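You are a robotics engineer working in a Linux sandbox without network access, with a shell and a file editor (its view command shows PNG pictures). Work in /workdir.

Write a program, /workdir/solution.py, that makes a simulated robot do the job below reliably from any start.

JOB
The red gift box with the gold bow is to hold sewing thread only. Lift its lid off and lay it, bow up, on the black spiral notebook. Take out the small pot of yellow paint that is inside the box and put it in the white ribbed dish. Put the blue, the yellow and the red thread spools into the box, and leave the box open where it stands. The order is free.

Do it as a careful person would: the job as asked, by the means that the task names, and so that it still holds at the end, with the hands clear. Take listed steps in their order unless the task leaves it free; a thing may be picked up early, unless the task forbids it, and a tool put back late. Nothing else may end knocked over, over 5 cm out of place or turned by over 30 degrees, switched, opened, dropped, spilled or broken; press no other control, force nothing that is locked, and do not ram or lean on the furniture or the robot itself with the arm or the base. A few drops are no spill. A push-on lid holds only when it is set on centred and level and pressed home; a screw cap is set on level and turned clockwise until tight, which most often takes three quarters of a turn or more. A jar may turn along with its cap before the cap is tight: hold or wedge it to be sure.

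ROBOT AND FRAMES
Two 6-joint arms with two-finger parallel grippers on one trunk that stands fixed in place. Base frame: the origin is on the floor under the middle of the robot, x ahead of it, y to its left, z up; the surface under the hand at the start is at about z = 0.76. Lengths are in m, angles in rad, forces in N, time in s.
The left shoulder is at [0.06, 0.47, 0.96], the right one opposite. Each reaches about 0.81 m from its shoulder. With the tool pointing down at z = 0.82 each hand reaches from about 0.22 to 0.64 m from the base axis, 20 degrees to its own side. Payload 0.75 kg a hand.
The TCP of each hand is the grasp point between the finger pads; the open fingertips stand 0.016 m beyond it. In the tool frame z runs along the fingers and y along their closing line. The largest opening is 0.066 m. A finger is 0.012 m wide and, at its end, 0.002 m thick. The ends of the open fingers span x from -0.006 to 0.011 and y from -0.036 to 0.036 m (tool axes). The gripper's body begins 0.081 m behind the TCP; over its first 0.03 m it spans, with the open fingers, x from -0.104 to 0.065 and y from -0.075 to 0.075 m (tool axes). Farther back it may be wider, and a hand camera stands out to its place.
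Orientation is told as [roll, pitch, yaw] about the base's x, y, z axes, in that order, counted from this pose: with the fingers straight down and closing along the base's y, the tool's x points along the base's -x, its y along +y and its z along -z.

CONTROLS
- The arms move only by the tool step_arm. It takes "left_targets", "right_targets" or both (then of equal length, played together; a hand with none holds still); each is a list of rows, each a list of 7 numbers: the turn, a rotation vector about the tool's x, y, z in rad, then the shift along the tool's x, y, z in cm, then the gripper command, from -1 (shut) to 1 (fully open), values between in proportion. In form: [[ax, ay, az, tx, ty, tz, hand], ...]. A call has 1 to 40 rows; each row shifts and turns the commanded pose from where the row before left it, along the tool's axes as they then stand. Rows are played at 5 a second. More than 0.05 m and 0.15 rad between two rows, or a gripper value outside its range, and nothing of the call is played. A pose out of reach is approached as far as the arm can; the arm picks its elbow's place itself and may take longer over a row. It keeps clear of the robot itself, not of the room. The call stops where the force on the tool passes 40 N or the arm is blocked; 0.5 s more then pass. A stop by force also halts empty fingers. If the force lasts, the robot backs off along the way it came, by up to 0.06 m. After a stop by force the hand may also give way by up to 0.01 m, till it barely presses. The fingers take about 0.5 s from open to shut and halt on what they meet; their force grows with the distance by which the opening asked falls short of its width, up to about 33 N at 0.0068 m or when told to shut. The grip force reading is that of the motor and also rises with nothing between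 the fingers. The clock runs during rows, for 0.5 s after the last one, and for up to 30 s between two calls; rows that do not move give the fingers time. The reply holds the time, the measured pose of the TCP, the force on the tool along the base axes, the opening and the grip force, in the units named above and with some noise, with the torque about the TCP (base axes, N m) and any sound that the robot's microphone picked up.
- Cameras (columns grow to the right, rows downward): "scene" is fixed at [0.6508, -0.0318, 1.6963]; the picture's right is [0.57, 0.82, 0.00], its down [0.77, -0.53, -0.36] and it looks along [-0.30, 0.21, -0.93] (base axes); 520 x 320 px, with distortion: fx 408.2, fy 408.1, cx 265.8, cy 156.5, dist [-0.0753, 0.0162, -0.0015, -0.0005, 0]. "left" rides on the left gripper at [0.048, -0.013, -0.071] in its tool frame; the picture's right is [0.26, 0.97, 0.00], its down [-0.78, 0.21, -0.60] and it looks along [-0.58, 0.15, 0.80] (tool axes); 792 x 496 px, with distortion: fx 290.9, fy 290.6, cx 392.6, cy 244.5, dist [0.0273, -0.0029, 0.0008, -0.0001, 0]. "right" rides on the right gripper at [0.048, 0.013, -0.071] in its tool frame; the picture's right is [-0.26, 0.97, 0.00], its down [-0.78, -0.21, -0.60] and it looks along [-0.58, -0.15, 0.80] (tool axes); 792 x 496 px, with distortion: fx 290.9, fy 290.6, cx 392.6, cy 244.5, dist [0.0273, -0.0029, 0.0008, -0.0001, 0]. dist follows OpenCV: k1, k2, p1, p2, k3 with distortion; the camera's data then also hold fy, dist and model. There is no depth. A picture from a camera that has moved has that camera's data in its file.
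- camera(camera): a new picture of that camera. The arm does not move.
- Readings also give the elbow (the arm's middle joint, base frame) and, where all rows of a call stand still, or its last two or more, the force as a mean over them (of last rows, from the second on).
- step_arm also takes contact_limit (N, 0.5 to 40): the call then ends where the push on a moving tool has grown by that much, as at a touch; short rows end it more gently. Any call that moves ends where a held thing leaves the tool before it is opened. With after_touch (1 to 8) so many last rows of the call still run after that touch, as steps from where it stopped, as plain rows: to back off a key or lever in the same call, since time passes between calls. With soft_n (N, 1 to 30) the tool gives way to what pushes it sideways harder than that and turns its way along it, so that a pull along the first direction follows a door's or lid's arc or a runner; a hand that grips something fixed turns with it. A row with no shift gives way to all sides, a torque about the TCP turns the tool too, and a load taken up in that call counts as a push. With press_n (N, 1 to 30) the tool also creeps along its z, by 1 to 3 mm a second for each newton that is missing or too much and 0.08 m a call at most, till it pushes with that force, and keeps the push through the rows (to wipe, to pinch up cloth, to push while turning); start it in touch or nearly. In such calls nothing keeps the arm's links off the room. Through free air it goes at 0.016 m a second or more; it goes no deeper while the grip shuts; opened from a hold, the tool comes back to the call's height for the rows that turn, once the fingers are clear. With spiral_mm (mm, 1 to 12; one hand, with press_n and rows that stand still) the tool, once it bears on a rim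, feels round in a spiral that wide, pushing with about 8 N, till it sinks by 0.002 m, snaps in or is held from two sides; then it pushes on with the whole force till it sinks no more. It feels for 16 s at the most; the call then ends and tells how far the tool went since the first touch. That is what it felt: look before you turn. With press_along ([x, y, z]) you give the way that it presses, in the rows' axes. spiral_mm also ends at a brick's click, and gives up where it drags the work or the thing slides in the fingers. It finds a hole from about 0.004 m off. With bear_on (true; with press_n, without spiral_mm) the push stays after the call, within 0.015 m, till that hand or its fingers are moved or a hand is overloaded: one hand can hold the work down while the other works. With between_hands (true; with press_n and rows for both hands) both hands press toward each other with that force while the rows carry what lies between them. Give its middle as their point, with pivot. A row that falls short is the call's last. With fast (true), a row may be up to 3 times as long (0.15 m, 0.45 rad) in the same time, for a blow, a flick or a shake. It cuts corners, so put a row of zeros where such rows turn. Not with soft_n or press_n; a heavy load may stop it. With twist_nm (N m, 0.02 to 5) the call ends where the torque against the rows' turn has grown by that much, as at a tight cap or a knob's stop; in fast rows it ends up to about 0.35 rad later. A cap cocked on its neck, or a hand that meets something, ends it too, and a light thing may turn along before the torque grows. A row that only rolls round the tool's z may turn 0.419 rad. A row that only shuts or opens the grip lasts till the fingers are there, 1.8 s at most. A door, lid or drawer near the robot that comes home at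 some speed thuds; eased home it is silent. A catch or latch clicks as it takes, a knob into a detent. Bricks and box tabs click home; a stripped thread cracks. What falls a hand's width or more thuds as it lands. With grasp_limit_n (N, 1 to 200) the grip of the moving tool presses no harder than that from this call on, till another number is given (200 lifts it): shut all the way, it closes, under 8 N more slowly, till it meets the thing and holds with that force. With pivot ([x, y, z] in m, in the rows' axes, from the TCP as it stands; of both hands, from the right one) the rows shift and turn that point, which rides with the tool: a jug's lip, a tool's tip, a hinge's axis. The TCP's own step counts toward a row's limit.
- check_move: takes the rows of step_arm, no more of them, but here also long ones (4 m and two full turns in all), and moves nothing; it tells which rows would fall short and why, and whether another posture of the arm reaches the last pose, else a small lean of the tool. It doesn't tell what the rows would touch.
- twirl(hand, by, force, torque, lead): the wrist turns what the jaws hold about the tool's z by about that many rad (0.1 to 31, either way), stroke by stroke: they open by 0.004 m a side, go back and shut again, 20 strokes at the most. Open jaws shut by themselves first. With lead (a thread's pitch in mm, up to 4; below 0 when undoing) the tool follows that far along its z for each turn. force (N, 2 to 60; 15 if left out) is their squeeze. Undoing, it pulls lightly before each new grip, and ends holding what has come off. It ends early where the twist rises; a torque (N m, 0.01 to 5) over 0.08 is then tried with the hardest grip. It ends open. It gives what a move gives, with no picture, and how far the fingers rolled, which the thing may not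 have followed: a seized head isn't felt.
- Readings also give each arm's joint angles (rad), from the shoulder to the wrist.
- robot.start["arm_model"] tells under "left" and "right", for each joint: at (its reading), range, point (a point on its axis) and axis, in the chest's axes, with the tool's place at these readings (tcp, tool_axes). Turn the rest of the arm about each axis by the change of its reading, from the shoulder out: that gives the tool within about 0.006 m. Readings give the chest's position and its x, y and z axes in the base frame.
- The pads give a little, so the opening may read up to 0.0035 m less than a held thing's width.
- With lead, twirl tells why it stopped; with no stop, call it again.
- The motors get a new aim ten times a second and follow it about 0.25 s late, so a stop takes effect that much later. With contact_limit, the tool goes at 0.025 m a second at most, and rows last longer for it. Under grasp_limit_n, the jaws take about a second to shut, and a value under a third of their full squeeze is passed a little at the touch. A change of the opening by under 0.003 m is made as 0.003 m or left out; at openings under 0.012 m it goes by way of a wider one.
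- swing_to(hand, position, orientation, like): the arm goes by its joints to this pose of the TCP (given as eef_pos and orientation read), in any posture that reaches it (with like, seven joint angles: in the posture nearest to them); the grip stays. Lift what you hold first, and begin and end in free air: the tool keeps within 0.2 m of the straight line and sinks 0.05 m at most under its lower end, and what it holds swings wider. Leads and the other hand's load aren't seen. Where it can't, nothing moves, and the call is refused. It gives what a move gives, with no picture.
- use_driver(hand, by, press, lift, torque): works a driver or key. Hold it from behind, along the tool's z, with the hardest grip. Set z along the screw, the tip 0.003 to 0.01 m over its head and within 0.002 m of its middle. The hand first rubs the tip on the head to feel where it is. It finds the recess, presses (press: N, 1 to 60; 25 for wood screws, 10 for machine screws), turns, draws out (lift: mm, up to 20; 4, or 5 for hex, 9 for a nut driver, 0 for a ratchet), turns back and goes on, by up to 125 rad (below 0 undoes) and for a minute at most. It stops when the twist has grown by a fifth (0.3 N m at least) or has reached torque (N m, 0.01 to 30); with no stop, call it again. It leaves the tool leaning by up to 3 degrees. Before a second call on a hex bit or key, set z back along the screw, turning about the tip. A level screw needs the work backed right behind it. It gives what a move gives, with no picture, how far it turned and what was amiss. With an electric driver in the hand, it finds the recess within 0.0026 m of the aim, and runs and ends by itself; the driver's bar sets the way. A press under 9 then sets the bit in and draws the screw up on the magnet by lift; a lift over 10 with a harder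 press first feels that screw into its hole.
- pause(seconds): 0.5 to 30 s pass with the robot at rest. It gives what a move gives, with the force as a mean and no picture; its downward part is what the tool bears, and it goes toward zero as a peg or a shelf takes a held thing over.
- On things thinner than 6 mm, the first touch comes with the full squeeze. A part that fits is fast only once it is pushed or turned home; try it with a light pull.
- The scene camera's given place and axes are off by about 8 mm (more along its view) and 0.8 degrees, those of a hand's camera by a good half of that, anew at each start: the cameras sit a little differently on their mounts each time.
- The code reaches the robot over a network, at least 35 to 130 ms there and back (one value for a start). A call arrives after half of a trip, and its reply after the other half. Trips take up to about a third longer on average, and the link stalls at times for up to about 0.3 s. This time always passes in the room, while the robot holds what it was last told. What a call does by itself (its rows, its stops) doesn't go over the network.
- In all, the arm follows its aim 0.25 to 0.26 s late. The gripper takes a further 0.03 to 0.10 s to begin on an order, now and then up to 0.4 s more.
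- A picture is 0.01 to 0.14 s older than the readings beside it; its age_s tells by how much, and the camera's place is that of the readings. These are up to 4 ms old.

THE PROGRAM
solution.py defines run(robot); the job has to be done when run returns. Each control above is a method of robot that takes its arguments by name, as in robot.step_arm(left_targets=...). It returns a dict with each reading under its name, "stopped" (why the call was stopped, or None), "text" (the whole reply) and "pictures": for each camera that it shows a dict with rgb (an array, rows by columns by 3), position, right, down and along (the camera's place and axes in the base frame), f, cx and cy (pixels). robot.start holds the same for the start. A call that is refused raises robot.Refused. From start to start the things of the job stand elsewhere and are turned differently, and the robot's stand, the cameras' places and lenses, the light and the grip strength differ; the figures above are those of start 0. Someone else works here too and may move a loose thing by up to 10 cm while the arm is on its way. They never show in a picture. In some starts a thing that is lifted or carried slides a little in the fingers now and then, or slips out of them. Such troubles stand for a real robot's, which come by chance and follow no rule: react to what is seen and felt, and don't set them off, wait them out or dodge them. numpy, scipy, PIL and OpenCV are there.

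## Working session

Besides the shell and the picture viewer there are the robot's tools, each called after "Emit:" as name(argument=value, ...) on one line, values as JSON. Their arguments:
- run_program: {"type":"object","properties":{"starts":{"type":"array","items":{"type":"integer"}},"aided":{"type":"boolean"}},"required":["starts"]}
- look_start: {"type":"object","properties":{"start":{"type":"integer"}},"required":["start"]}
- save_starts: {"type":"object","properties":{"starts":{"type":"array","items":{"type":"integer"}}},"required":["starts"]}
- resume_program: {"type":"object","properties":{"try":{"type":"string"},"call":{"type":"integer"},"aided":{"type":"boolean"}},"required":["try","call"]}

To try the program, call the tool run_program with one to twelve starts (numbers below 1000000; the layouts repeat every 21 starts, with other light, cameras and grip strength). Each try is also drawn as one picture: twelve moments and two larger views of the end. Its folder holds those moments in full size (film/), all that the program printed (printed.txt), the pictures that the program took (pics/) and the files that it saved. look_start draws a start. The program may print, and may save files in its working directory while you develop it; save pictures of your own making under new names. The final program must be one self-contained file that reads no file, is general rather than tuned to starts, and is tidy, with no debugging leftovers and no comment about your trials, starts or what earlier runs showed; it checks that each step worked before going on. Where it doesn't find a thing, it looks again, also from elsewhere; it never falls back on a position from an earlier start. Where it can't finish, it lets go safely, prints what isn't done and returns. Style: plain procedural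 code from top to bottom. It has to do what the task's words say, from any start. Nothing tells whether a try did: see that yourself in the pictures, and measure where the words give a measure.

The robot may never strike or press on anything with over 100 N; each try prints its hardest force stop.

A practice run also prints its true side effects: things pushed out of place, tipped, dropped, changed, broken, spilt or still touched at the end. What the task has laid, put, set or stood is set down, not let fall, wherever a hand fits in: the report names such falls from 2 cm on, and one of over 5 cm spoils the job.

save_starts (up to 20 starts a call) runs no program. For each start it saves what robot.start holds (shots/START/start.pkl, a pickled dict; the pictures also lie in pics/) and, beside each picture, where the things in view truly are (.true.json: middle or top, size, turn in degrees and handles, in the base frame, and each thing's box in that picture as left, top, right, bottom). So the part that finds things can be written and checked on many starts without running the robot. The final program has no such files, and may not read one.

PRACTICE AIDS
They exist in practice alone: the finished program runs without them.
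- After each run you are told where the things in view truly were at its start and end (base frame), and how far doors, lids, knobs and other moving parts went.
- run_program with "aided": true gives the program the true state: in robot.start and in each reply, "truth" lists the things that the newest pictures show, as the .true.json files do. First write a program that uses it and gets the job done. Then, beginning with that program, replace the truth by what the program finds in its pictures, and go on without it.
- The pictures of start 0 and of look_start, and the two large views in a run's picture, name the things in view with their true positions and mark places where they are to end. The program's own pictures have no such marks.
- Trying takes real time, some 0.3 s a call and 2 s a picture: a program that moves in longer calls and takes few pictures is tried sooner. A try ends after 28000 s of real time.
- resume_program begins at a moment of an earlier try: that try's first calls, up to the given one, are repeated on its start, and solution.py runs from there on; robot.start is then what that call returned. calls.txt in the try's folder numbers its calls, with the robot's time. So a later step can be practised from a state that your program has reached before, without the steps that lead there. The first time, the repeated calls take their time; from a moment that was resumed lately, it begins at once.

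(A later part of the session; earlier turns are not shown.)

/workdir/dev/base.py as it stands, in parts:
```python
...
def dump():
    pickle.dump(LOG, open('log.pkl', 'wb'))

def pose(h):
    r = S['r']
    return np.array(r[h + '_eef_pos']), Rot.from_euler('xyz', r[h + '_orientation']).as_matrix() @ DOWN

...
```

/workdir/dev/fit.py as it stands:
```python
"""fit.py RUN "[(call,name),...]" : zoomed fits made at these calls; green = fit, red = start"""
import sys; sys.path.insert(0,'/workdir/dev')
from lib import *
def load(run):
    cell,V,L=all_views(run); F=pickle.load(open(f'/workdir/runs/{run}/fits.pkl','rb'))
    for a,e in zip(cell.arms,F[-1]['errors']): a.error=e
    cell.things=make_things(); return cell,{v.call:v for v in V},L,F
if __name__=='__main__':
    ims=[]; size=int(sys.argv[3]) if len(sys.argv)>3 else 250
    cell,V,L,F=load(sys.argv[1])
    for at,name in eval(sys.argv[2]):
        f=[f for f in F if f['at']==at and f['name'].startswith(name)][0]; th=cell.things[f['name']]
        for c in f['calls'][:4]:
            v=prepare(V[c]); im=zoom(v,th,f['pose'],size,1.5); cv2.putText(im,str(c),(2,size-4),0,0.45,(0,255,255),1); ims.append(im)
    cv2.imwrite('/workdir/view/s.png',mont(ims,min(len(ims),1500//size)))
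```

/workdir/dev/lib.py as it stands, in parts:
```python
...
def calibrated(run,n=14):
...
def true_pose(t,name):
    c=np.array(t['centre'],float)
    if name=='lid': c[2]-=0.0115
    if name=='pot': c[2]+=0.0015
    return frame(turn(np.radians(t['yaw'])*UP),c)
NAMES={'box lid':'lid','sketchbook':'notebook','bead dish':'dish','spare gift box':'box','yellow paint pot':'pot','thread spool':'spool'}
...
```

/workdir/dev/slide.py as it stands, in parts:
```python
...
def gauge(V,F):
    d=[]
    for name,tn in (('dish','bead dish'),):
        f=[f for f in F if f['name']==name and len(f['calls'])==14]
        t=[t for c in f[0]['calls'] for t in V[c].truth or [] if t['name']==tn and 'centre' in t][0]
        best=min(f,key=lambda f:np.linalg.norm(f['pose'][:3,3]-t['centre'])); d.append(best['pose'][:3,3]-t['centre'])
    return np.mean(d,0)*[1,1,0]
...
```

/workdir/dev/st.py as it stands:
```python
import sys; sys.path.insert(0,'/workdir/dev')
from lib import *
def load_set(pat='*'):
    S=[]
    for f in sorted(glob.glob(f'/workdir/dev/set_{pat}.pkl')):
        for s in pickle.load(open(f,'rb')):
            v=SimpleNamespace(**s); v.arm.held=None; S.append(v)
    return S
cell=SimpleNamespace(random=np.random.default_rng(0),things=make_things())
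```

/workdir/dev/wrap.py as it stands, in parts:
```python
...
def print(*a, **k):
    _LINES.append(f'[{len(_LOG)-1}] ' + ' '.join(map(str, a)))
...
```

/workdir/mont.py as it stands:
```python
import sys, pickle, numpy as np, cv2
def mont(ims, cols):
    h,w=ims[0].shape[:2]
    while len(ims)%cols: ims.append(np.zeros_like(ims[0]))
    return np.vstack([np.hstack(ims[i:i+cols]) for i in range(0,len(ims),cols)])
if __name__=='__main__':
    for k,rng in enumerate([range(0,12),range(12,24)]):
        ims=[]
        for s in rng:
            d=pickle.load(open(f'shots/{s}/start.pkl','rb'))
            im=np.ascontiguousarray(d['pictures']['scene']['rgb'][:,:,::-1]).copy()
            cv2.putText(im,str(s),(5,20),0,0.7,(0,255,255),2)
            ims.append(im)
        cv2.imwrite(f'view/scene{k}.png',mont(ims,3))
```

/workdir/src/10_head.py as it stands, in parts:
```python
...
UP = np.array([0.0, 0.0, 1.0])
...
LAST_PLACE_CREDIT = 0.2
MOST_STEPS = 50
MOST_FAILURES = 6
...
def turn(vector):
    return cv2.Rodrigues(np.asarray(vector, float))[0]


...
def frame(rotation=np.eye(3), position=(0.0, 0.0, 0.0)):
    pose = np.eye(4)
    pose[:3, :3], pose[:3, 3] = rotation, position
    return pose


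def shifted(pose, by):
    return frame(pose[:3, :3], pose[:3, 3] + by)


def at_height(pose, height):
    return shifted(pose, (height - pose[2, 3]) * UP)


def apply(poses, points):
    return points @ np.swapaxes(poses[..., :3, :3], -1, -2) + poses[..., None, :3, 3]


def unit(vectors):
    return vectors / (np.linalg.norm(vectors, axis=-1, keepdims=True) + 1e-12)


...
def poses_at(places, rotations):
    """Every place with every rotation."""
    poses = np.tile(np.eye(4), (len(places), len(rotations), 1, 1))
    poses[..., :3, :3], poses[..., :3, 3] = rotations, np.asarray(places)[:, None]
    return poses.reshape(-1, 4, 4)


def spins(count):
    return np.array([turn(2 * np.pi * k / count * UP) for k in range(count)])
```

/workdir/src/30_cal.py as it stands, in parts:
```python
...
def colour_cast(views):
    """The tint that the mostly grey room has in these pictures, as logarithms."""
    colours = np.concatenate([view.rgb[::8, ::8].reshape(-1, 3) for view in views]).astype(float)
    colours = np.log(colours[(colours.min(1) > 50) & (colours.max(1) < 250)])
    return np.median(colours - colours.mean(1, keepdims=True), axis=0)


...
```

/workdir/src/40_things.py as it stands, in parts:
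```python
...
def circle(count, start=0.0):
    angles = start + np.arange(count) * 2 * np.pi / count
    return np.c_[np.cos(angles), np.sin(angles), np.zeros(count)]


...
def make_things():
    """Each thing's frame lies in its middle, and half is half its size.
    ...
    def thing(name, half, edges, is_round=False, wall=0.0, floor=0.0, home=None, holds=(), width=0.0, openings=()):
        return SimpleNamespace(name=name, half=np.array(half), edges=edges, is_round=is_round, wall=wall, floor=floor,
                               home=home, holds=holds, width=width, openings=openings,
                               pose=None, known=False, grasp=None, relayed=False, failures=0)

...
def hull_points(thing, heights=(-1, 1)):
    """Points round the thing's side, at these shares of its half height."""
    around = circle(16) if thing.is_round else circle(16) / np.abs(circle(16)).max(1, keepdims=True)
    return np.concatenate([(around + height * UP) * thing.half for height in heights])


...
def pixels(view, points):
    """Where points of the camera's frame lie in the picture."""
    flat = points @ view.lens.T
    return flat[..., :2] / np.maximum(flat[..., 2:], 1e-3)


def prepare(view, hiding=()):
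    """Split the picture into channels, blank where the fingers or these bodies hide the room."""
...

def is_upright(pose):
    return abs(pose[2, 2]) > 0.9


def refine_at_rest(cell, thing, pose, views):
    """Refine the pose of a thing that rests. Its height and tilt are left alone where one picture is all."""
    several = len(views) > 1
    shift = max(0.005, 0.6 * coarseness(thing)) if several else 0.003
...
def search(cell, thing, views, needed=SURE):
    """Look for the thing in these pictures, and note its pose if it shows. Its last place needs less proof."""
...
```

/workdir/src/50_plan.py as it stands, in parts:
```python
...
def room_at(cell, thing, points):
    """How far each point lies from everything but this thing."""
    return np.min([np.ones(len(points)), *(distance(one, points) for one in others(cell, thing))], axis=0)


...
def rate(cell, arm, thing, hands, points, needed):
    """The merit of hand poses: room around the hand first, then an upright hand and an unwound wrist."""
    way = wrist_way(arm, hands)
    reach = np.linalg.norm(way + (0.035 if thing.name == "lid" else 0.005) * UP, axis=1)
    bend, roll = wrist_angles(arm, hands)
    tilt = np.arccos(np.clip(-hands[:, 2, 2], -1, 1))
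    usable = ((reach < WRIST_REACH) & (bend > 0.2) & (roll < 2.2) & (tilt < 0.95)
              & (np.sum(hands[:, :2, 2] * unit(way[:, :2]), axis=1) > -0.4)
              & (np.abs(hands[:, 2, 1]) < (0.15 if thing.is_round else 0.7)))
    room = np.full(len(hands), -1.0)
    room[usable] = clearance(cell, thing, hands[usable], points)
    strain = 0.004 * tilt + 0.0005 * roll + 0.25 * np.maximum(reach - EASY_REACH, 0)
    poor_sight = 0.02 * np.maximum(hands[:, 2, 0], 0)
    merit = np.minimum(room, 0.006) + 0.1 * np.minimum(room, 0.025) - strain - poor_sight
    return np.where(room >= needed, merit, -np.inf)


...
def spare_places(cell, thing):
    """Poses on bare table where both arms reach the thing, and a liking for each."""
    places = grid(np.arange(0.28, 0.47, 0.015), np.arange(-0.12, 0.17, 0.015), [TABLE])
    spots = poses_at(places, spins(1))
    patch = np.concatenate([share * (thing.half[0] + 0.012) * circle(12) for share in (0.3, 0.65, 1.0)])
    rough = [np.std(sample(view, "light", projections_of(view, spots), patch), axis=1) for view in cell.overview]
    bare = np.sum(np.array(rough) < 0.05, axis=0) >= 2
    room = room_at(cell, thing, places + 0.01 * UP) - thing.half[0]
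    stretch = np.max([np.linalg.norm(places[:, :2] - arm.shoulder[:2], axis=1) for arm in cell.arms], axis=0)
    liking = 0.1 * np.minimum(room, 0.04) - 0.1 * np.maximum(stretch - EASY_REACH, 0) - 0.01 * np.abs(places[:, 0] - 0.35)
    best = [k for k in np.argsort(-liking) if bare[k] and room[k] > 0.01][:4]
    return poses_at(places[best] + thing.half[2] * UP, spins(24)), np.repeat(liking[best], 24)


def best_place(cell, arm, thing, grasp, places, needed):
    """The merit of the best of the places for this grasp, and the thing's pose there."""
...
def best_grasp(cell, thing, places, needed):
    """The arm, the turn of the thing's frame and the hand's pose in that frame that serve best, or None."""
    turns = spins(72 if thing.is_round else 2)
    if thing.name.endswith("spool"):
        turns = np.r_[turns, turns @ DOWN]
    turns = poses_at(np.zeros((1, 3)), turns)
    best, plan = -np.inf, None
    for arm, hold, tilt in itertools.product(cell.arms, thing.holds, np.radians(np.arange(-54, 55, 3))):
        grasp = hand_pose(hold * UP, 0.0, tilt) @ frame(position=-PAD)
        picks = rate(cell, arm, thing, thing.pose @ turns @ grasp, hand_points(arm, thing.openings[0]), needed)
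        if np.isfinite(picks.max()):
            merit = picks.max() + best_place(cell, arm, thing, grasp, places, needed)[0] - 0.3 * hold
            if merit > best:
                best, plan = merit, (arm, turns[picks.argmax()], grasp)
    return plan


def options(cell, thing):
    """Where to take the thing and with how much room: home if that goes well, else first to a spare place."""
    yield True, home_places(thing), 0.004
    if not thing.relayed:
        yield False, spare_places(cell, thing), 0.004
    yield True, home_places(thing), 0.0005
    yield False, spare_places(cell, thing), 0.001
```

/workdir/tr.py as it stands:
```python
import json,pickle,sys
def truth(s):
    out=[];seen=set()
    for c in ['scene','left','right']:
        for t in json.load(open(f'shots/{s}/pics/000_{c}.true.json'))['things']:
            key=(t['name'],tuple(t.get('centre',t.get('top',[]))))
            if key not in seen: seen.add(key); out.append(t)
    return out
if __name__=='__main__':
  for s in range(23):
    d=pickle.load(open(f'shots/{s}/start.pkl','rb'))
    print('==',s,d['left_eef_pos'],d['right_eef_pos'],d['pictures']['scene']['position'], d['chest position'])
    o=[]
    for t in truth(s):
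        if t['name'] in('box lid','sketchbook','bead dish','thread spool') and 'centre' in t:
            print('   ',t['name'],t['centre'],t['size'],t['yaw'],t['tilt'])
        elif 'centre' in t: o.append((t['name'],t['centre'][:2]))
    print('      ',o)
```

```bash
cd /workdir; sed -n '/MADE-UP SHIFT blue/,$p' runs/016_start66/notes.txt | cut -c1-120 | head -60; echo; sed -n '1,/SHIFT dish/p' runs/016_start65/notes.txt | grep -E "MADE|lid|notebook" | cut -c1-120 | head -40
```

```text
[192] MADE-UP SHIFT blue spool [-0.041  0.022  0.   ]
[192] MADE-UP SHIFT box [-0.054  0.031  0.   ]
[192]  . plan blue spool left home 0.004 tilt 9 hold 0.0080
[195]  . glance blue spool [-4.7  2.  -0. ] sure 0.07
[195] Trouble: the blue spool is not where it was.
[204]  . search blue spool 1 3 [0.4696 0.0116 0.7847] tilt 0 sure 0.10
[204]  . search blue spool 6 3 [ 0.5021 -0.0045  0.7819] tilt 0 sure 0.75
[204]  . plan blue spool left home 0.004 tilt 21 hold 0.0080
[207]  . glance blue spool [-0.2 -0.1 -0. ] sure 0.75
[216]  . glance blue spool [2. 2. 0.] sure 0.77
[219]  . at grasp [ 0.4  1.9 -0.9] [0.3 0.1 0.3]
[220]  . width 0.0231
[225]  . load blue spool [ 0.7  1.5 -1. ] [-0.  -2.3  0. ] sure 0.64 -> 0.72 w 0.0231
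[231]  . load blue spool [ 1.5  1.5 -2.1] [-0.  -4.6  0. ] sure 0.73 -> 0.83 w 0.0231
[231]  . glance box [-4.6 -1.2  0.6] sure 0.48
[235]  . at place [ 4.1 -1.7 25.7] [-0.5 -1.2 -0.5] True
[235] Trouble: something is in the way down for the blue spool.
[245]  . load blue spool [-0.   1.5 -0. ] [ 0.  0. -0.] sure 0.70 -> 0.79 w 0.0231
[251]  . at place [-0.5 -1.6  1.5] [-0.3  0.2  0.2] False
[262]  . search blue spool 1 3 [ 0.3558 -0.0159  0.7807] tilt 0 sure 0.71
[262]  . plan blue spool left home 0.004 tilt -0 hold 0.0040
[265]  . glance blue spool [0.3 0.  0. ] sure 0.62
[273]  . glance blue spool [ 0.5 -0.6  0.1] sure 0.63
[278]  . at grasp [ 0.4  0.1 -0.9] [-0.  -0.1 -0. ]
[279]  . width 0.0213
[284]  . load blue spool [-0.  0. -1.] [ 0.  0. -0.] sure 0.75 -> 0.74 w 0.0213
[290]  . load blue spool [ 2.  0. -3.] [0. 0. 0.] sure 0.78 -> 0.77 w 0.0213
[290]  . glance box [ 3.2 -0.2  0.1] sure 0.63
[296]  . at place [ 0.1 -0.2  1.5] [-0.1 -0.1 -0.2] True
[307]  . search blue spool 1 3 [0.5086 0.1302 0.7838] tilt 0 sure 0.39
[307]  . search blue spool 6 3 [0.5087 0.1303 0.7842] tilt 0 sure 0.36
[307]  . search blue spool 6 3 [0.5077 0.1318 0.7894] tilt 0 sure 0.36
[307]  . search box 1 3 [0.4899 0.1327 0.8088] tilt 0 sure 0.28
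[307]  . search box 6 3 [0.5443 0.1232 0.8083] tilt 0 sure 0.80
[337]  . search blue spool 1 14 [0.5076 0.1311 0.7856] tilt 0 sure 0.20
[337]  . search blue spool 6 14 [0.6995 0.5418 0.7828] tilt 0 sure 0.47
[337]  . search blue spool 6 14 [0.7094 0.5381 0.7765] tilt 90 sure 0.44
[367]  . search blue spool 1 14 [0.5073 0.1308 0.787 ] tilt 0 sure 0.08
[367]  . search blue spool 6 14 [0.6984 0.5439 0.7825] tilt 0 sure 0.51
[367]  . search blue spool 6 14 [0.7053 0.5431 0.776 ] tilt 90 sure 0.48
[367] Trouble: the blue spool does not rest in its place as it should.
[373]  . search blue spool 1 3 [0.7023 0.5423 0.7904] tilt 0 sure 0.27
[373]  . search blue spool 6 3 [0.7023 0.5423 0.7904] tilt 0 sure 0.27
[373]  . search blue spool 6 3 [0.7085 0.5456 0.785 ] tilt 90 sure 0.45
[403]  . search blue spool 1 14 [0.7004 0.5391 0.7841] tilt 0 sure 0.41
[403]  . search blue spool 6 14 [0.6996 0.5381 0.7849] tilt 0 sure 0.41
[403]  . search blue spool 6 14 [0.706  0.5375 0.7778] tilt 90 sure 0.56
[433]  . search blue spool 1 14 [0.6965 0.5415 0.7831] tilt 0 sure 0.49
[433]  . plan blue spool left home 0.004 tilt 21 hold 0.0080
[436]  . glance blue spool [8.2 2.8 0.5] sure 0.28
[436] Trouble: the blue spool is not where it was.
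[445]  . search blue spool 1 3 [0.702  0.5415 0.7913] tilt 0 sure 0.27
[445]  . search blue spool 6 3 [0.7025 0.5414 0.7906] tilt 0 sure 0.27
[445]  . search blue spool 6 3 [0.7038 0.5389 0.7818] tilt 90 sure 0.44
[475]  . search blue spool 1 14 [0.6979 0.5407 0.7837] tilt 0 sure 0.33
[475]  . search blue spool 6 14 [0.356  0.2598 0.7845] tilt 0 sure 0.32
[475]  . search blue spool 6 14 [0.4682 0.0445 0.7856] tilt 90 sure 0.48
[505]  . search blue spool 1 14 [0.6896 0.5472 0.7838] tilt 0 sure 0.21
[505]  . search blue spool 6 14 [ 0.3437 -0.2355  0.7844] tilt 0 sure 0.32
[505]  . search blue spool 6 14 [ 0.5797 -0.3822  0.7725] tilt 90 sure 0.49

[-1] PLAN {} {'lid': 0.035, 'notebook': 0.062, 'dish': 0.074, 'blue spool': 0.053, 'red spool': 0.032, 'box': 0.039}
[30]  . search lid 6 14 [0.5045 0.0916 0.844 ] tilt 1 sure 0.73
[30]  . search notebook 6 14 [0.3723 0.3078 0.7643] tilt 0 sure 0.76
[30] MADE-UP SHIFT lid [ 0.022 -0.028  0.   ]
[30] MADE-UP SHIFT notebook [0.061 0.013 0.   ]
[30]  . plan lid left home 0.004 tilt 33 hold 0.0270
[32]  . glance lid [ 4.3  3.1 -0.4] sure 0.04
[32] Trouble: the lid is not where it was.
[38]  . search lid 1 3 [0.5055 0.0913 0.8455] tilt 1 sure 0.76
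[38]  . plan lid left home 0.004 tilt 18 hold 0.0270
[40]  . glance lid [-0.4 -1.4 -0.1] sure 0.74
[48]  . glance lid [ 0.2 -0.1 -0.1] sure 0.71
[58]  . load lid [ 0.   1.5 -1. ] [-0. -0.  0.] sure 0.62 -> 0.69 w 0.0147
[61]  . load lid [ 1.  -1.5 -3. ] [-0. -0. -0.] sure 0.40 -> 0.34 w 0.0147
[79]  . search lid 1 3 [0.434  0.3175 0.7872] tilt 3 sure 0.72
[79]  . search notebook 1 3 [0.406  0.3017 0.7655] tilt 0 sure 0.41
[79] Trouble: the lid does not rest in its place as it should.
[85]  . search lid 1 3 [0.4341 0.3177 0.7872] tilt 3 sure 0.72
[85]  . plan lid left home 0.004 tilt -0 hold 0.0270
[88]  . glance lid [ 0.1  0.4 -0.2] sure 0.70
[97]  . glance lid [ 0.8  0.7 -0.1] sure 0.63
[108]  . load lid [-1.   1.5 -1. ] [-0.   2.3  0. ] sure 0.42 -> 0.60 w 0.0153
[110]  . load lid [-0.  0.  1.] [ 0.  0. -0.] sure 0.60 -> 0.62 w 0.0153
[128]  . search lid 1 3 [0.4059 0.3046 0.7873] tilt 1 sure 0.75
[128]  . search notebook 1 3 [0.3718 0.3079 0.7648] tilt 0 sure 0.59
[128] Trouble: the lid does not rest in its place as it should.
[134]  . search lid 1 3 [0.406  0.3045 0.7875] tilt 2 sure 0.75
[134]  . plan lid left home 0.004 tilt -0 hold 0.0270
[137]  . glance lid [ 0.4  0.8 -0.2] sure 0.71
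[146]  . glance lid [ 0.3  0.7 -0.2] sure 0.65
[156]  . load lid [-1.  0. -2.] [-0. -0.  0.] sure 0.52 -> 0.55 w 0.015
[158]  . load lid [-0.9  0.  -0. ] [-0.   2.3  0. ] sure 0.48 -> 0.59 w 0.015
[176]  . search lid 1 3 [0.3758 0.3051 0.7871] tilt 1 sure 0.75
[176]  . search notebook 1 3 [0.3717 0.3078 0.7646] tilt 0 sure 0.58
[182] MADE-UP SHIFT dish [-0.017 -0.072  0.   ]
```

```bash
cd /workdir; cat dev/t4.py; cat dev/mkset.py; cat dev/ev.py; ls dev/*.pkl | head -30; free -g | head -2
```

```text
import sys,time; sys.path.insert(0,'/workdir/dev')
from lib import *
from tr import truth
cell,V,L=calibrated('009_start8')
for v in V: v.channels['light']=v.channels['light']*0
cell.overview=V[:14]
def desc(arm,H):
    return '%s y%4.0f t%3.0f'%(arm.name[0],np.degrees(np.arctan2(-H[0,1],H[1,1])),np.degrees(np.arcsin(-H[2,0])))
os.chdir('/workdir')
for s in eval(sys.argv[1]):
    cell.things=th=make_things(); sp=['blue spool','yellow spool','red spool']
    for t in truth(s):
        if t['name'] in NAMES and 'centre' in t:
            n=NAMES[t['name']]; P=true_pose(t,n)
            if n=='spool': n=sp.pop(0)
            th[n].pose=P; th[n].known=True
    th['box'].pose=at_height(th['lid'].pose,0.8085); th['box'].known=True
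    th['pot'].pose=at_height(th['lid'].pose,0.7865); th['pot'].known=True
    out=[]; t0=time.time()
    for t in list(th.values())[:5]:
        for leg in range(3):
            for k,(_,places,need) in enumerate(options(cell,t)):
                plan=best_grasp(cell,t,places,need)
                if plan: break
            if not plan: out.append(t.name+' NO PLAN'); break
            arm,tn,g=plan; H=t.pose@tn@g
            m,P=best_place(cell,arm,t,g,places,need)
            c=[1000*clearance(cell,t,X[None],hand_points(arm,w))[0] for X,w in zip((H,P@g),t.openings)]
            home=np.linalg.norm((P-t.home.pose)[:2,3])<0.06
            out.append(f'{t.name[:3]} {desc(arm,H)} h{1000*(g@[*PAD,1])[2]:.0f} c{c[0]:.0f}>{c[1]:.1f} y{np.degrees(np.arctan2(-(P@g)[0,1],(P@g)[1,1])):.0f} '+(str(np.round(1000*(P-t.home.pose)[:2,3]).astype(int)) if home else 'R'+str(np.round(P[:2,3],2))))
            if not home: out[-1]=f'{t.name[:3]} {desc(arm,H)} c{c[0]:.0f} R'
            if t.name=='lid': out.pop()
            t.pose=P; t.relayed=True
            if home: break
    print(s,'%.0fs'%(time.time()-t0),' | '.join(out))
"""Collect crops of round things with their true poses."""
import sys; sys.path.insert(0,'/workdir/dev')
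from slide import *
for run in sys.argv[1:]:
    cell,V,L,F=load(run); g=gauge(V,F); out=[]
    cast={}
    for a in cell.arms:
        px=np.concatenate([v.rgb[::8,::8].reshape(-1,3) for v in list(V.values())[:14] if v.arm is a]).astype(float); px=px[(px.min(1)>70)&(px.max(1)<250)]
        lg=np.log(px); cast[a.name]=np.median(lg-lg.mean(1,keepdims=True),0)
    print(run,g,cast)
    cols={}
    for n in ('blue spool','yellow spool','red spool'):
        fs=[f for f in F if f['name']==n and f['at']<=31]; th=cell.things[n]; vs=[prepare(V[c]) for c in fs[0]['calls']]
        cols[n]=max(fs,key=lambda f:evidence(th,f['pose'][None],vs,0.0018)[0])['pose'][:3,3]-g
    for v in V.values(): v.channels=None
    seen=set()
    for f in F:
        if not cell.things[f['name']].is_round or f['name']=='dish' or len(f['calls'])>3: continue
        for c in f['calls']:
            if (c,f['name']) in seen: continue
            v=V[c]; tn=TN.get(f['name'],'thread spool'); ts=[t for t in v.truth or [] if t['name']==tn and 'centre' in t]
            if not ts: continue
            t=min(ts,key=lambda t:np.linalg.norm(np.array(t['centre'])+g-f['start'][:3,3])); p=np.array(t['centre'])+g+[0,0,0.0015*(f['name']=='pot')+0.0005]
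            if np.linalg.norm(p-f['start'][:3,3])>0.025: continue
            seen.add((c,f['name']))
            cam=camera_pose(v,v.arm.error); q=apply(np.linalg.inv(cam),p[None])[0]; u=pixels(v,q); r=int(0.055*290/q[2])
            x0,y0=max(int(u[0])-r,0),max(int(u[1])-r,0); lens=v.lens.copy(); lens[:2,2]-=[x0,y0]
            rgb=v.rgb[y0:int(u[1])+r,x0:int(u[0])+r].copy()
            if min(rgb.shape[:2])<20: continue
            out.append(dict(run=run,call=c,name=f['name'],kind='held' if f['held'] else 'glance' if len(f['calls'])==1 else 'round',group=f['at'],rgb=rgb,lens=lens,joints=v.joints,width=v.width,mount=v.mount,arm=SimpleNamespace(**{**vars(v.arm),'cast':cast[v.arm.name]}),true=p,tilt=t.get('tilt',0),start=f['start']))
    pickle.dump(out,open(f'/workdir/dev/set_{run}.pkl','wb')); print(len(out))
from st import *
import lib, collections
def evaluate(S,kinds=('glance','round'),show=0):
    cell.things=lib.make_things(); R=collections.defaultdict(list); bad=[]
    G=collections.defaultdict(list)
    for v in S:
        if v.kind in kinds: G[(v.run,v.group,v.name,v.kind)].append(v)
    for (run,g,name,kind),vs in G.items():
        th=cell.things[name]; v=vs[0]
        if v.tilt>3: continue
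        st=frame(position=v.true+[*(0.002*cell.random.standard_normal(2)),0])
        P=lib.refine_at_rest(cell,th,st,vs); s=lib.sureness(th,P,vs); e=1000*(P[:3,3]-v.true)
        R[(name,kind)].append([s,*e]); bad.append((s,run,g,name,P,vs))
    for k,r in sorted(R.items()):
        r=np.array(r); print(k,len(r),'sure',np.round(np.percentile(r[:,0],[0,10,50]),2),'xy err',np.round(np.percentile(np.hypot(r[:,1],r[:,2]),[50,90,100]),1),'dz',np.round(np.percentile(r[:,3],[0,50,100]),1))
    bad.sort(key=lambda b:b[0]); ims=[]
    for s,run,g,name,P,vs in bad[:show]:
        im=zoom(vs[0],cell.things[name],P,240,1.3); cv2.putText(im,f'{run[4:]} {g} {s:.2f}',(2,236),0,0.45,(0,255,255),1); ims.append(im)
    if ims: cv2.imwrite('/workdir/view/s.png',mont(ims,6))
if __name__=='__main__':
    S=[prepare(v) for v in load_set()]; evaluate(S,show=18)
dev/007_start19_left.pkl
dev/007_start19_right.pkl
dev/007_start2_left.pkl
dev/007_start2_right.pkl
dev/007_start6_left.pkl
dev/007_start6_right.pkl
dev/cal_009_start1.pkl
dev/cal_009_start11.pkl
dev/cal_009_start12.pkl
dev/cal_009_start17.pkl
dev/cal_009_start19.pkl
dev/cal_009_start8.pkl
dev/cal_010_start0.pkl
dev/set_011_start0.pkl
dev/set_011_start1.pkl
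dev/set_011_start17.pkl
dev/set_011_start3.pkl
dev/set_011_start5.pkl
dev/set_011_start9.pkl
dev/set_012_start1.pkl
dev/set_012_start10.pkl
dev/set_012_start11.pkl
dev/set_012_start2.pkl
dev/set_012_start3.pkl
dev/set_012_start4.pkl
dev/set_012_start5.pkl
dev/set_012_start6.pkl
dev/set_012_start7.pkl
dev/set_012_start8.pkl
dev/turntable.pkl
               total        used        free      shared  buff/cache   available
Mem:               3           0           3           0           0           3
```

```bash
cd /workdir; python - <<'EOF'
def sub(path, old, new):
    s = open(path).read(); assert s.count(old) == 1, (path, old, s.count(old)); open(path, 'w').write(s.replace(old, new))
sub('src/40_things.py', '''def is_upright(pose):
    return abs(pose[2, 2]) > 0.9
''', '''def is_upright(pose):
    return abs(pose[2, 2]) > 0.9


def has_toppled(thing):
    return thing.is_round and (thing.pose[2, 2] < 0.9 if thing.name == "pot" else not is_upright(thing.pose))
''')
sub('src/50_plan.py', '''(np.abs(hands[:, 2, 1]) < (0.15 if thing.is_round else 0.7)))''', '''(np.abs(hands[:, 2, 1]) < SLANT))''')
sub('src/50_plan.py', '''    return poses_at(places[best] + thing.half[2] * UP, spins(24)), np.repeat(liking[best], 24)
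''', '''    poses, liking = poses_at(places[best] + thing.half[2] * UP, spins(24)), np.repeat(liking[best], 24)
    if has_toppled(thing):
        lying = np.concatenate([turn(yaw * UP) @ turn([0.0, -np.pi / 2, 0.0]) @ spins(24) for yaw in (-0.5, 0.0, 0.5)])
        poses = np.r_[poses, poses_at(places[best] + thing.half[0] * UP, lying)]
        liking = np.r_[liking, np.repeat(liking, 3) - 0.03]
    return poses, liking
''')
sub('src/50_plan.py', '''    best, plan = -np.inf, None
    for arm, hold, tilt in itertools.product(cell.arms, thing.holds, np.radians(np.arange(-54, 55, 3))):
''', '''    tilts = np.radians(np.arange(-180, 180, 6) if has_toppled(thing) else np.arange(-54, 55, 3))
    best, plan = -np.inf, None
    for arm, hold, tilt in itertools.product(cell.arms, thing.holds, tilts):
''')
sub('src/10_head.py', 'MOST_STEPS', 'SLANT = 0.7\nMOST_STEPS')
EOF
cat > dev/t5.py <<'EOF'
"""planner on toppled things: t5.py name where count [slant]"""
import sys,time,collections; sys.path.insert(0,'/workdir/dev')
import lib
from lib import *
from tr import truth
cell,V,L=calibrated('009_start8')
for v in V: v.channels['light']=v.channels['light']*0
cell.overview=V[:14]; os.chdir('/workdir'); rng=np.random.default_rng(1)
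name,where,count=sys.argv[1],sys.argv[2],int(sys.argv[3])
if len(sys.argv)>4: exec(sys.argv[4],vars(lib))
res=collections.Counter(); t0=time.time()
for n in range(count):
    s=n%21
    cell.things=th=make_things(); sp=['blue spool','yellow spool','red spool']
    for t in truth(s):
        if t['name'] in NAMES and 'centre' in t:
            k=NAMES[t['name']]; P=true_pose(t,k)
            if k=='spool': k=sp.pop(0)
            th[k].pose=P; th[k].known=True
    th['box'].pose=at_height(th['lid'].pose,0.8085); th['box'].known=True
    th['lid'].pose=shifted(th['notebook'].pose,0.021*UP)
    if name!='pot': th['pot'].pose=shifted(th['dish'].pose,0.007*UP); th['pot'].known=True
    t=th[name]; t.known=True
    while True:
        R=turn(rng.uniform(0,7)*UP)@turn([0,np.pi/2 if where!='head' else np.pi,0])
        if where=='box':
            way=rng.uniform(0.01,0.07)*circle(1,rng.uniform(0,7))[0]; P=frame(R,th['box'].pose[:3,3]*[1,1,0]+[0,0,0.764+t.half[0]])
            ext=np.abs(apply(P,hull_points(t))-P[:3,3]).max(0); P=shifted(P,np.clip(way,-(0.062-ext),0.062-ext)*[1,1,0]); break
        P=frame(R,[rng.uniform(0.27,0.5),rng.uniform(-0.15,0.15),0.76+t.half[0]])
        if room_at(cell,t,apply(P,hull_points(t,(-1,0,1)))).min()>0 and np.abs(P[:2,3]-th['box'].pose[:2,3]).max()>0.066 and np.linalg.norm(P[:2,3]-th['dish'].pose[:2,3])>0.05: break
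    t.pose=P; out=[]
    for leg in range(5):
        for k,(home,places,need) in enumerate(options(cell,t)):
            plan=lib.best_grasp(cell,t,places,need)
            if plan: break
        if not plan: out.append('NO'); break
        arm,tn,g=plan; H=t.pose@tn@g
        m,Q=best_place(cell,arm,t,g,places,need)
        t.pose=Q; t.relayed=True; out.append('home' if home else 'lie' if has_toppled(t) else 'up')
        if home: break
    res[' '.join(out)]+=1
    if '-v' in sys.argv and out[-1]!='home': print(s,np.round(1000*(P-th['box'].pose)[:2,3]),np.round(P[:2,2],2),out)
print(name,where,sys.argv[4:],dict(res),'%.0fs'%(time.time()-t0))
EOF
cd dev; export OMP_NUM_THREADS=1; (python t5.py pot box 42 "SLANT=0.15"; python t5.py pot table 42 "SLANT=0.15"; python t5.py "red spool" table 21 "SLANT=0.15") & (python t5.py pot box 42;  python t5.py pot table 42; python t5.py "red spool" table 21;  python t5.py pot head 21); wait
```

```text
pot box ['SLANT=0.15'] {'NO': 42} 129s
pot box [] {'NO': 42} 131s
pot table ['SLANT=0.15'] {'NO': 16, 'up home': 26} 125s
pot table [] {'up home': 31, 'NO': 8, 'home': 3} 138s
red spool table ['SLANT=0.15'] {'NO': 5, 'up home': 16} 51s
red spool table [] {'up home': 18, 'NO': 3} 56s
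pot head [] {'NO': 21} 78s
```

```bash
cd /workdir; python - <<'EOF'
import pickle,re,numpy as np,glob
np.set_printoptions(suppress=True,precision=4,linewidth=200)
for run in ['012_start5','012_start7','011_start17','012_start4']:
    N=open(f'runs/{run}/notes.txt').read(); L=pickle.load(open(f'runs/{run}/log.pkl','rb'))
    c=int(re.search(r'plan pot.*?\[(\d+)\]  \. width',N,re.S)[1]); print(run,re.search(r'plan pot.*',N)[0])
    for i in range(c-1,c+6):
        n,a,r=L[i]
        if n=='camera': print('  cam',[(t['centre'],t.get('tilt')) for t in r.get('truth',[]) if t['name']=='yellow paint pot']); continue
        print('  ',i,'t %.1f'%r['time'],r['left_eef_pos'],r['left_width'],r['left_grasp_force'],r['left_ft_force'],re.findall(r'sound.*',r['text']))
EOF
```

```text
012_start5 plan pot left spare 0.004 tilt 3 hold 0.0050
   91 t 171.8 [0.4993, 0.0939, 0.7929] 0.0518 0.0 [5.4, -3.1, 4.7] []
   92 t 173.2 [0.4991, 0.0938, 0.7928] 0.0392 33.1 [-2.2, 2.4, 5.2] []
   93 t 174.4 [0.4996, 0.0935, 0.803] 0.0392 32.9 [-19.7, 17.6, 1.0] []
   94 t 175.6 [0.4988, 0.0944, 0.8113] 0.0392 33.1 [17.3, -14.9, -6.3] []
   95 t 177.0 [0.4983, 0.0934, 0.8332] 0.0396 33.2 [1.1, -1.4, -9.5] []
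   96 t 178.0 [0.5015, 0.0958, 0.8389] 0.0396 33.2 [21.1, -17.8, -5.7] []
  cam [([0.501, 0.097, 0.814], 9)]
012_start7 plan pot left spare 0.004 tilt 3 hold 0.0050
   91 t 170.1 [0.5031, 0.1568, 0.7965] 0.0518 0.0 [7.0, -4.1, 5.7] []
   92 t 171.5 [0.5023, 0.1564, 0.7957] 0.0381 33.4 [-4.1, 3.8, 5.8] []
   93 t 172.7 [0.5016, 0.1565, 0.8036] 0.0381 32.7 [-2.6, 2.6, -8.6] []
   94 t 173.9 [0.5022, 0.1565, 0.8187] 0.0384 33.1 [-4.0, 1.5, -9.5] []
   95 t 175.3 [0.5024, 0.1563, 0.8357] 0.0384 33.1 [-3.8, 1.7, -10.6] []
   96 t 176.3 [0.5023, 0.1561, 0.8413] 0.0384 33.0 [0.6, -1.0, -9.4] []
  cam [([0.502, 0.148, 0.821], 4)]
011_start17 plan pot left spare 0.004 tilt 3 hold 0.0050
   89 t 166.6 [0.4993, 0.1015, 0.7937] 0.0517 0.0 [4.2, -2.5, 5.2] []
   90 t 168.0 [0.4989, 0.1016, 0.7925] 0.0393 33.1 [-16.1, 14.1, 3.0] []
   91 t 169.2 [0.4963, 0.1037, 0.7941] 0.0393 33.3 [-15.9, 13.2, -0.9] []
   92 t 171.1 [0.5005, 0.1, 0.8195] 0.0391 33.4 [-3.5, 3.4, -6.0] []
   93 t 172.3 [0.4989, 0.1007, 0.8324] 0.0391 32.9 [20.0, -17.5, -5.3] []
   94 t 173.2 [0.4985, 0.1015, 0.8383] 0.0391 32.7 [0.1, -0.9, -8.9] []
  cam [([0.499, 0.096, 0.813], 10)]
012_start4 plan pot left spare 0.004 tilt 3 hold 0.0050
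   92 t 170.9 [0.5009, 0.0957, 0.8002] 0.0519 0.1 [3.6, -4.0, 4.7] []
   93 t 172.3 [0.5008, 0.0957, 0.8] 0.0372 33.2 [-17.2, 15.2, 3.4] []
   94 t 173.5 [0.5005, 0.0959, 0.8062] 0.0372 33.0 [-14.4, 12.8, 0.0] []
   95 t 174.6 [0.4988, 0.0953, 0.8231] 0.0372 33.4 [22.3, -20.3, -5.2] []
   96 t 176.0 [0.501, 0.0974, 0.8394] 0.0372 33.3 [1.5, -2.7, -7.3] []
   97 t 177.0 [0.5024, 0.0944, 0.8458] 0.0372 33.3 [2.2, -1.2, -8.5] []
  cam [([0.5, 0.098, 0.831], 1)]
```

```bash
cd /workdir; cat > dev/mklie.py <<'EOF'
"""collect the views of the lying pot, with its true pose"""
import sys; sys.path.insert(0,'/workdir/dev')
from slide import *
out=[]
for run,calls in (('014_start52',[139,141,143,207,215]),('014_start48',[162,164,166]),('014_start44',[95]),('014_start50',[109])):
    cell,V,L,F=load(run); g=gauge(V,F); vs=list(V.values())[:14]
    for a in cell.arms: a.cast=colour_cast([v for v in vs if v.arm is a])
    ts=[v.truth for c,v in V.items() if c>=calls[0]]
    get=lambda n:np.array(next(t['centre'] for T in ts for t in T if t['name']==n and 'centre' in t))
    c=get('yellow paint pot'); z=unit((get('yellow paint pot lid')-c)*[1,1,0]); P=frame(np.c_[np.cross(UP,z),UP,z],c+g+0.0015*z)
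    for k in calls: V[k].true=P; V[k].run=run; out.append(V[k])
pickle.dump(out,open('/workdir/dev/lie.pkl','wb'))
EOF
python dev/mklie.py; cat > dev/t6.py <<'EOF'
import sys; sys.path.insert(0,'/workdir/dev')
from lib import *
ims=[]
for v in pickle.load(open('/workdir/dev/lie.pkl','rb')):
    prepare(v); P=v.true; eye=apply(np.linalg.inv(P),v.camera[None,:3,3])[0]; e=unit(eye*[1,1,0]); s=np.cross(UP,e)
    a,z=np.meshgrid(np.linspace(-0.03,0.03,240),np.linspace(0.03,-0.03,240))
    X=a[...,None]*s+z[...,None]*UP+np.sqrt(np.maximum(0.021**2-a**2,0))[...,None]*e
    u=pixels(v,apply(np.linalg.inv(v.camera)@P,X.reshape(-1,3))).reshape(240,240,2).astype(np.float32)
    im=cv2.remap(v.rgb[:,:,::-1],u[...,0],u[...,1],cv2.INTER_CUBIC)
    for k in range(0,240,20): im[k,:8]=(0,0,255); im[k,116:124]=(0,0,255); im[:6,k]=(0,0,255)
    ims.append(im)
cv2.imwrite('/workdir/view/s.png',mont(ims,5))
EOF
python dev/t6.py
```

```text
(no output)
```

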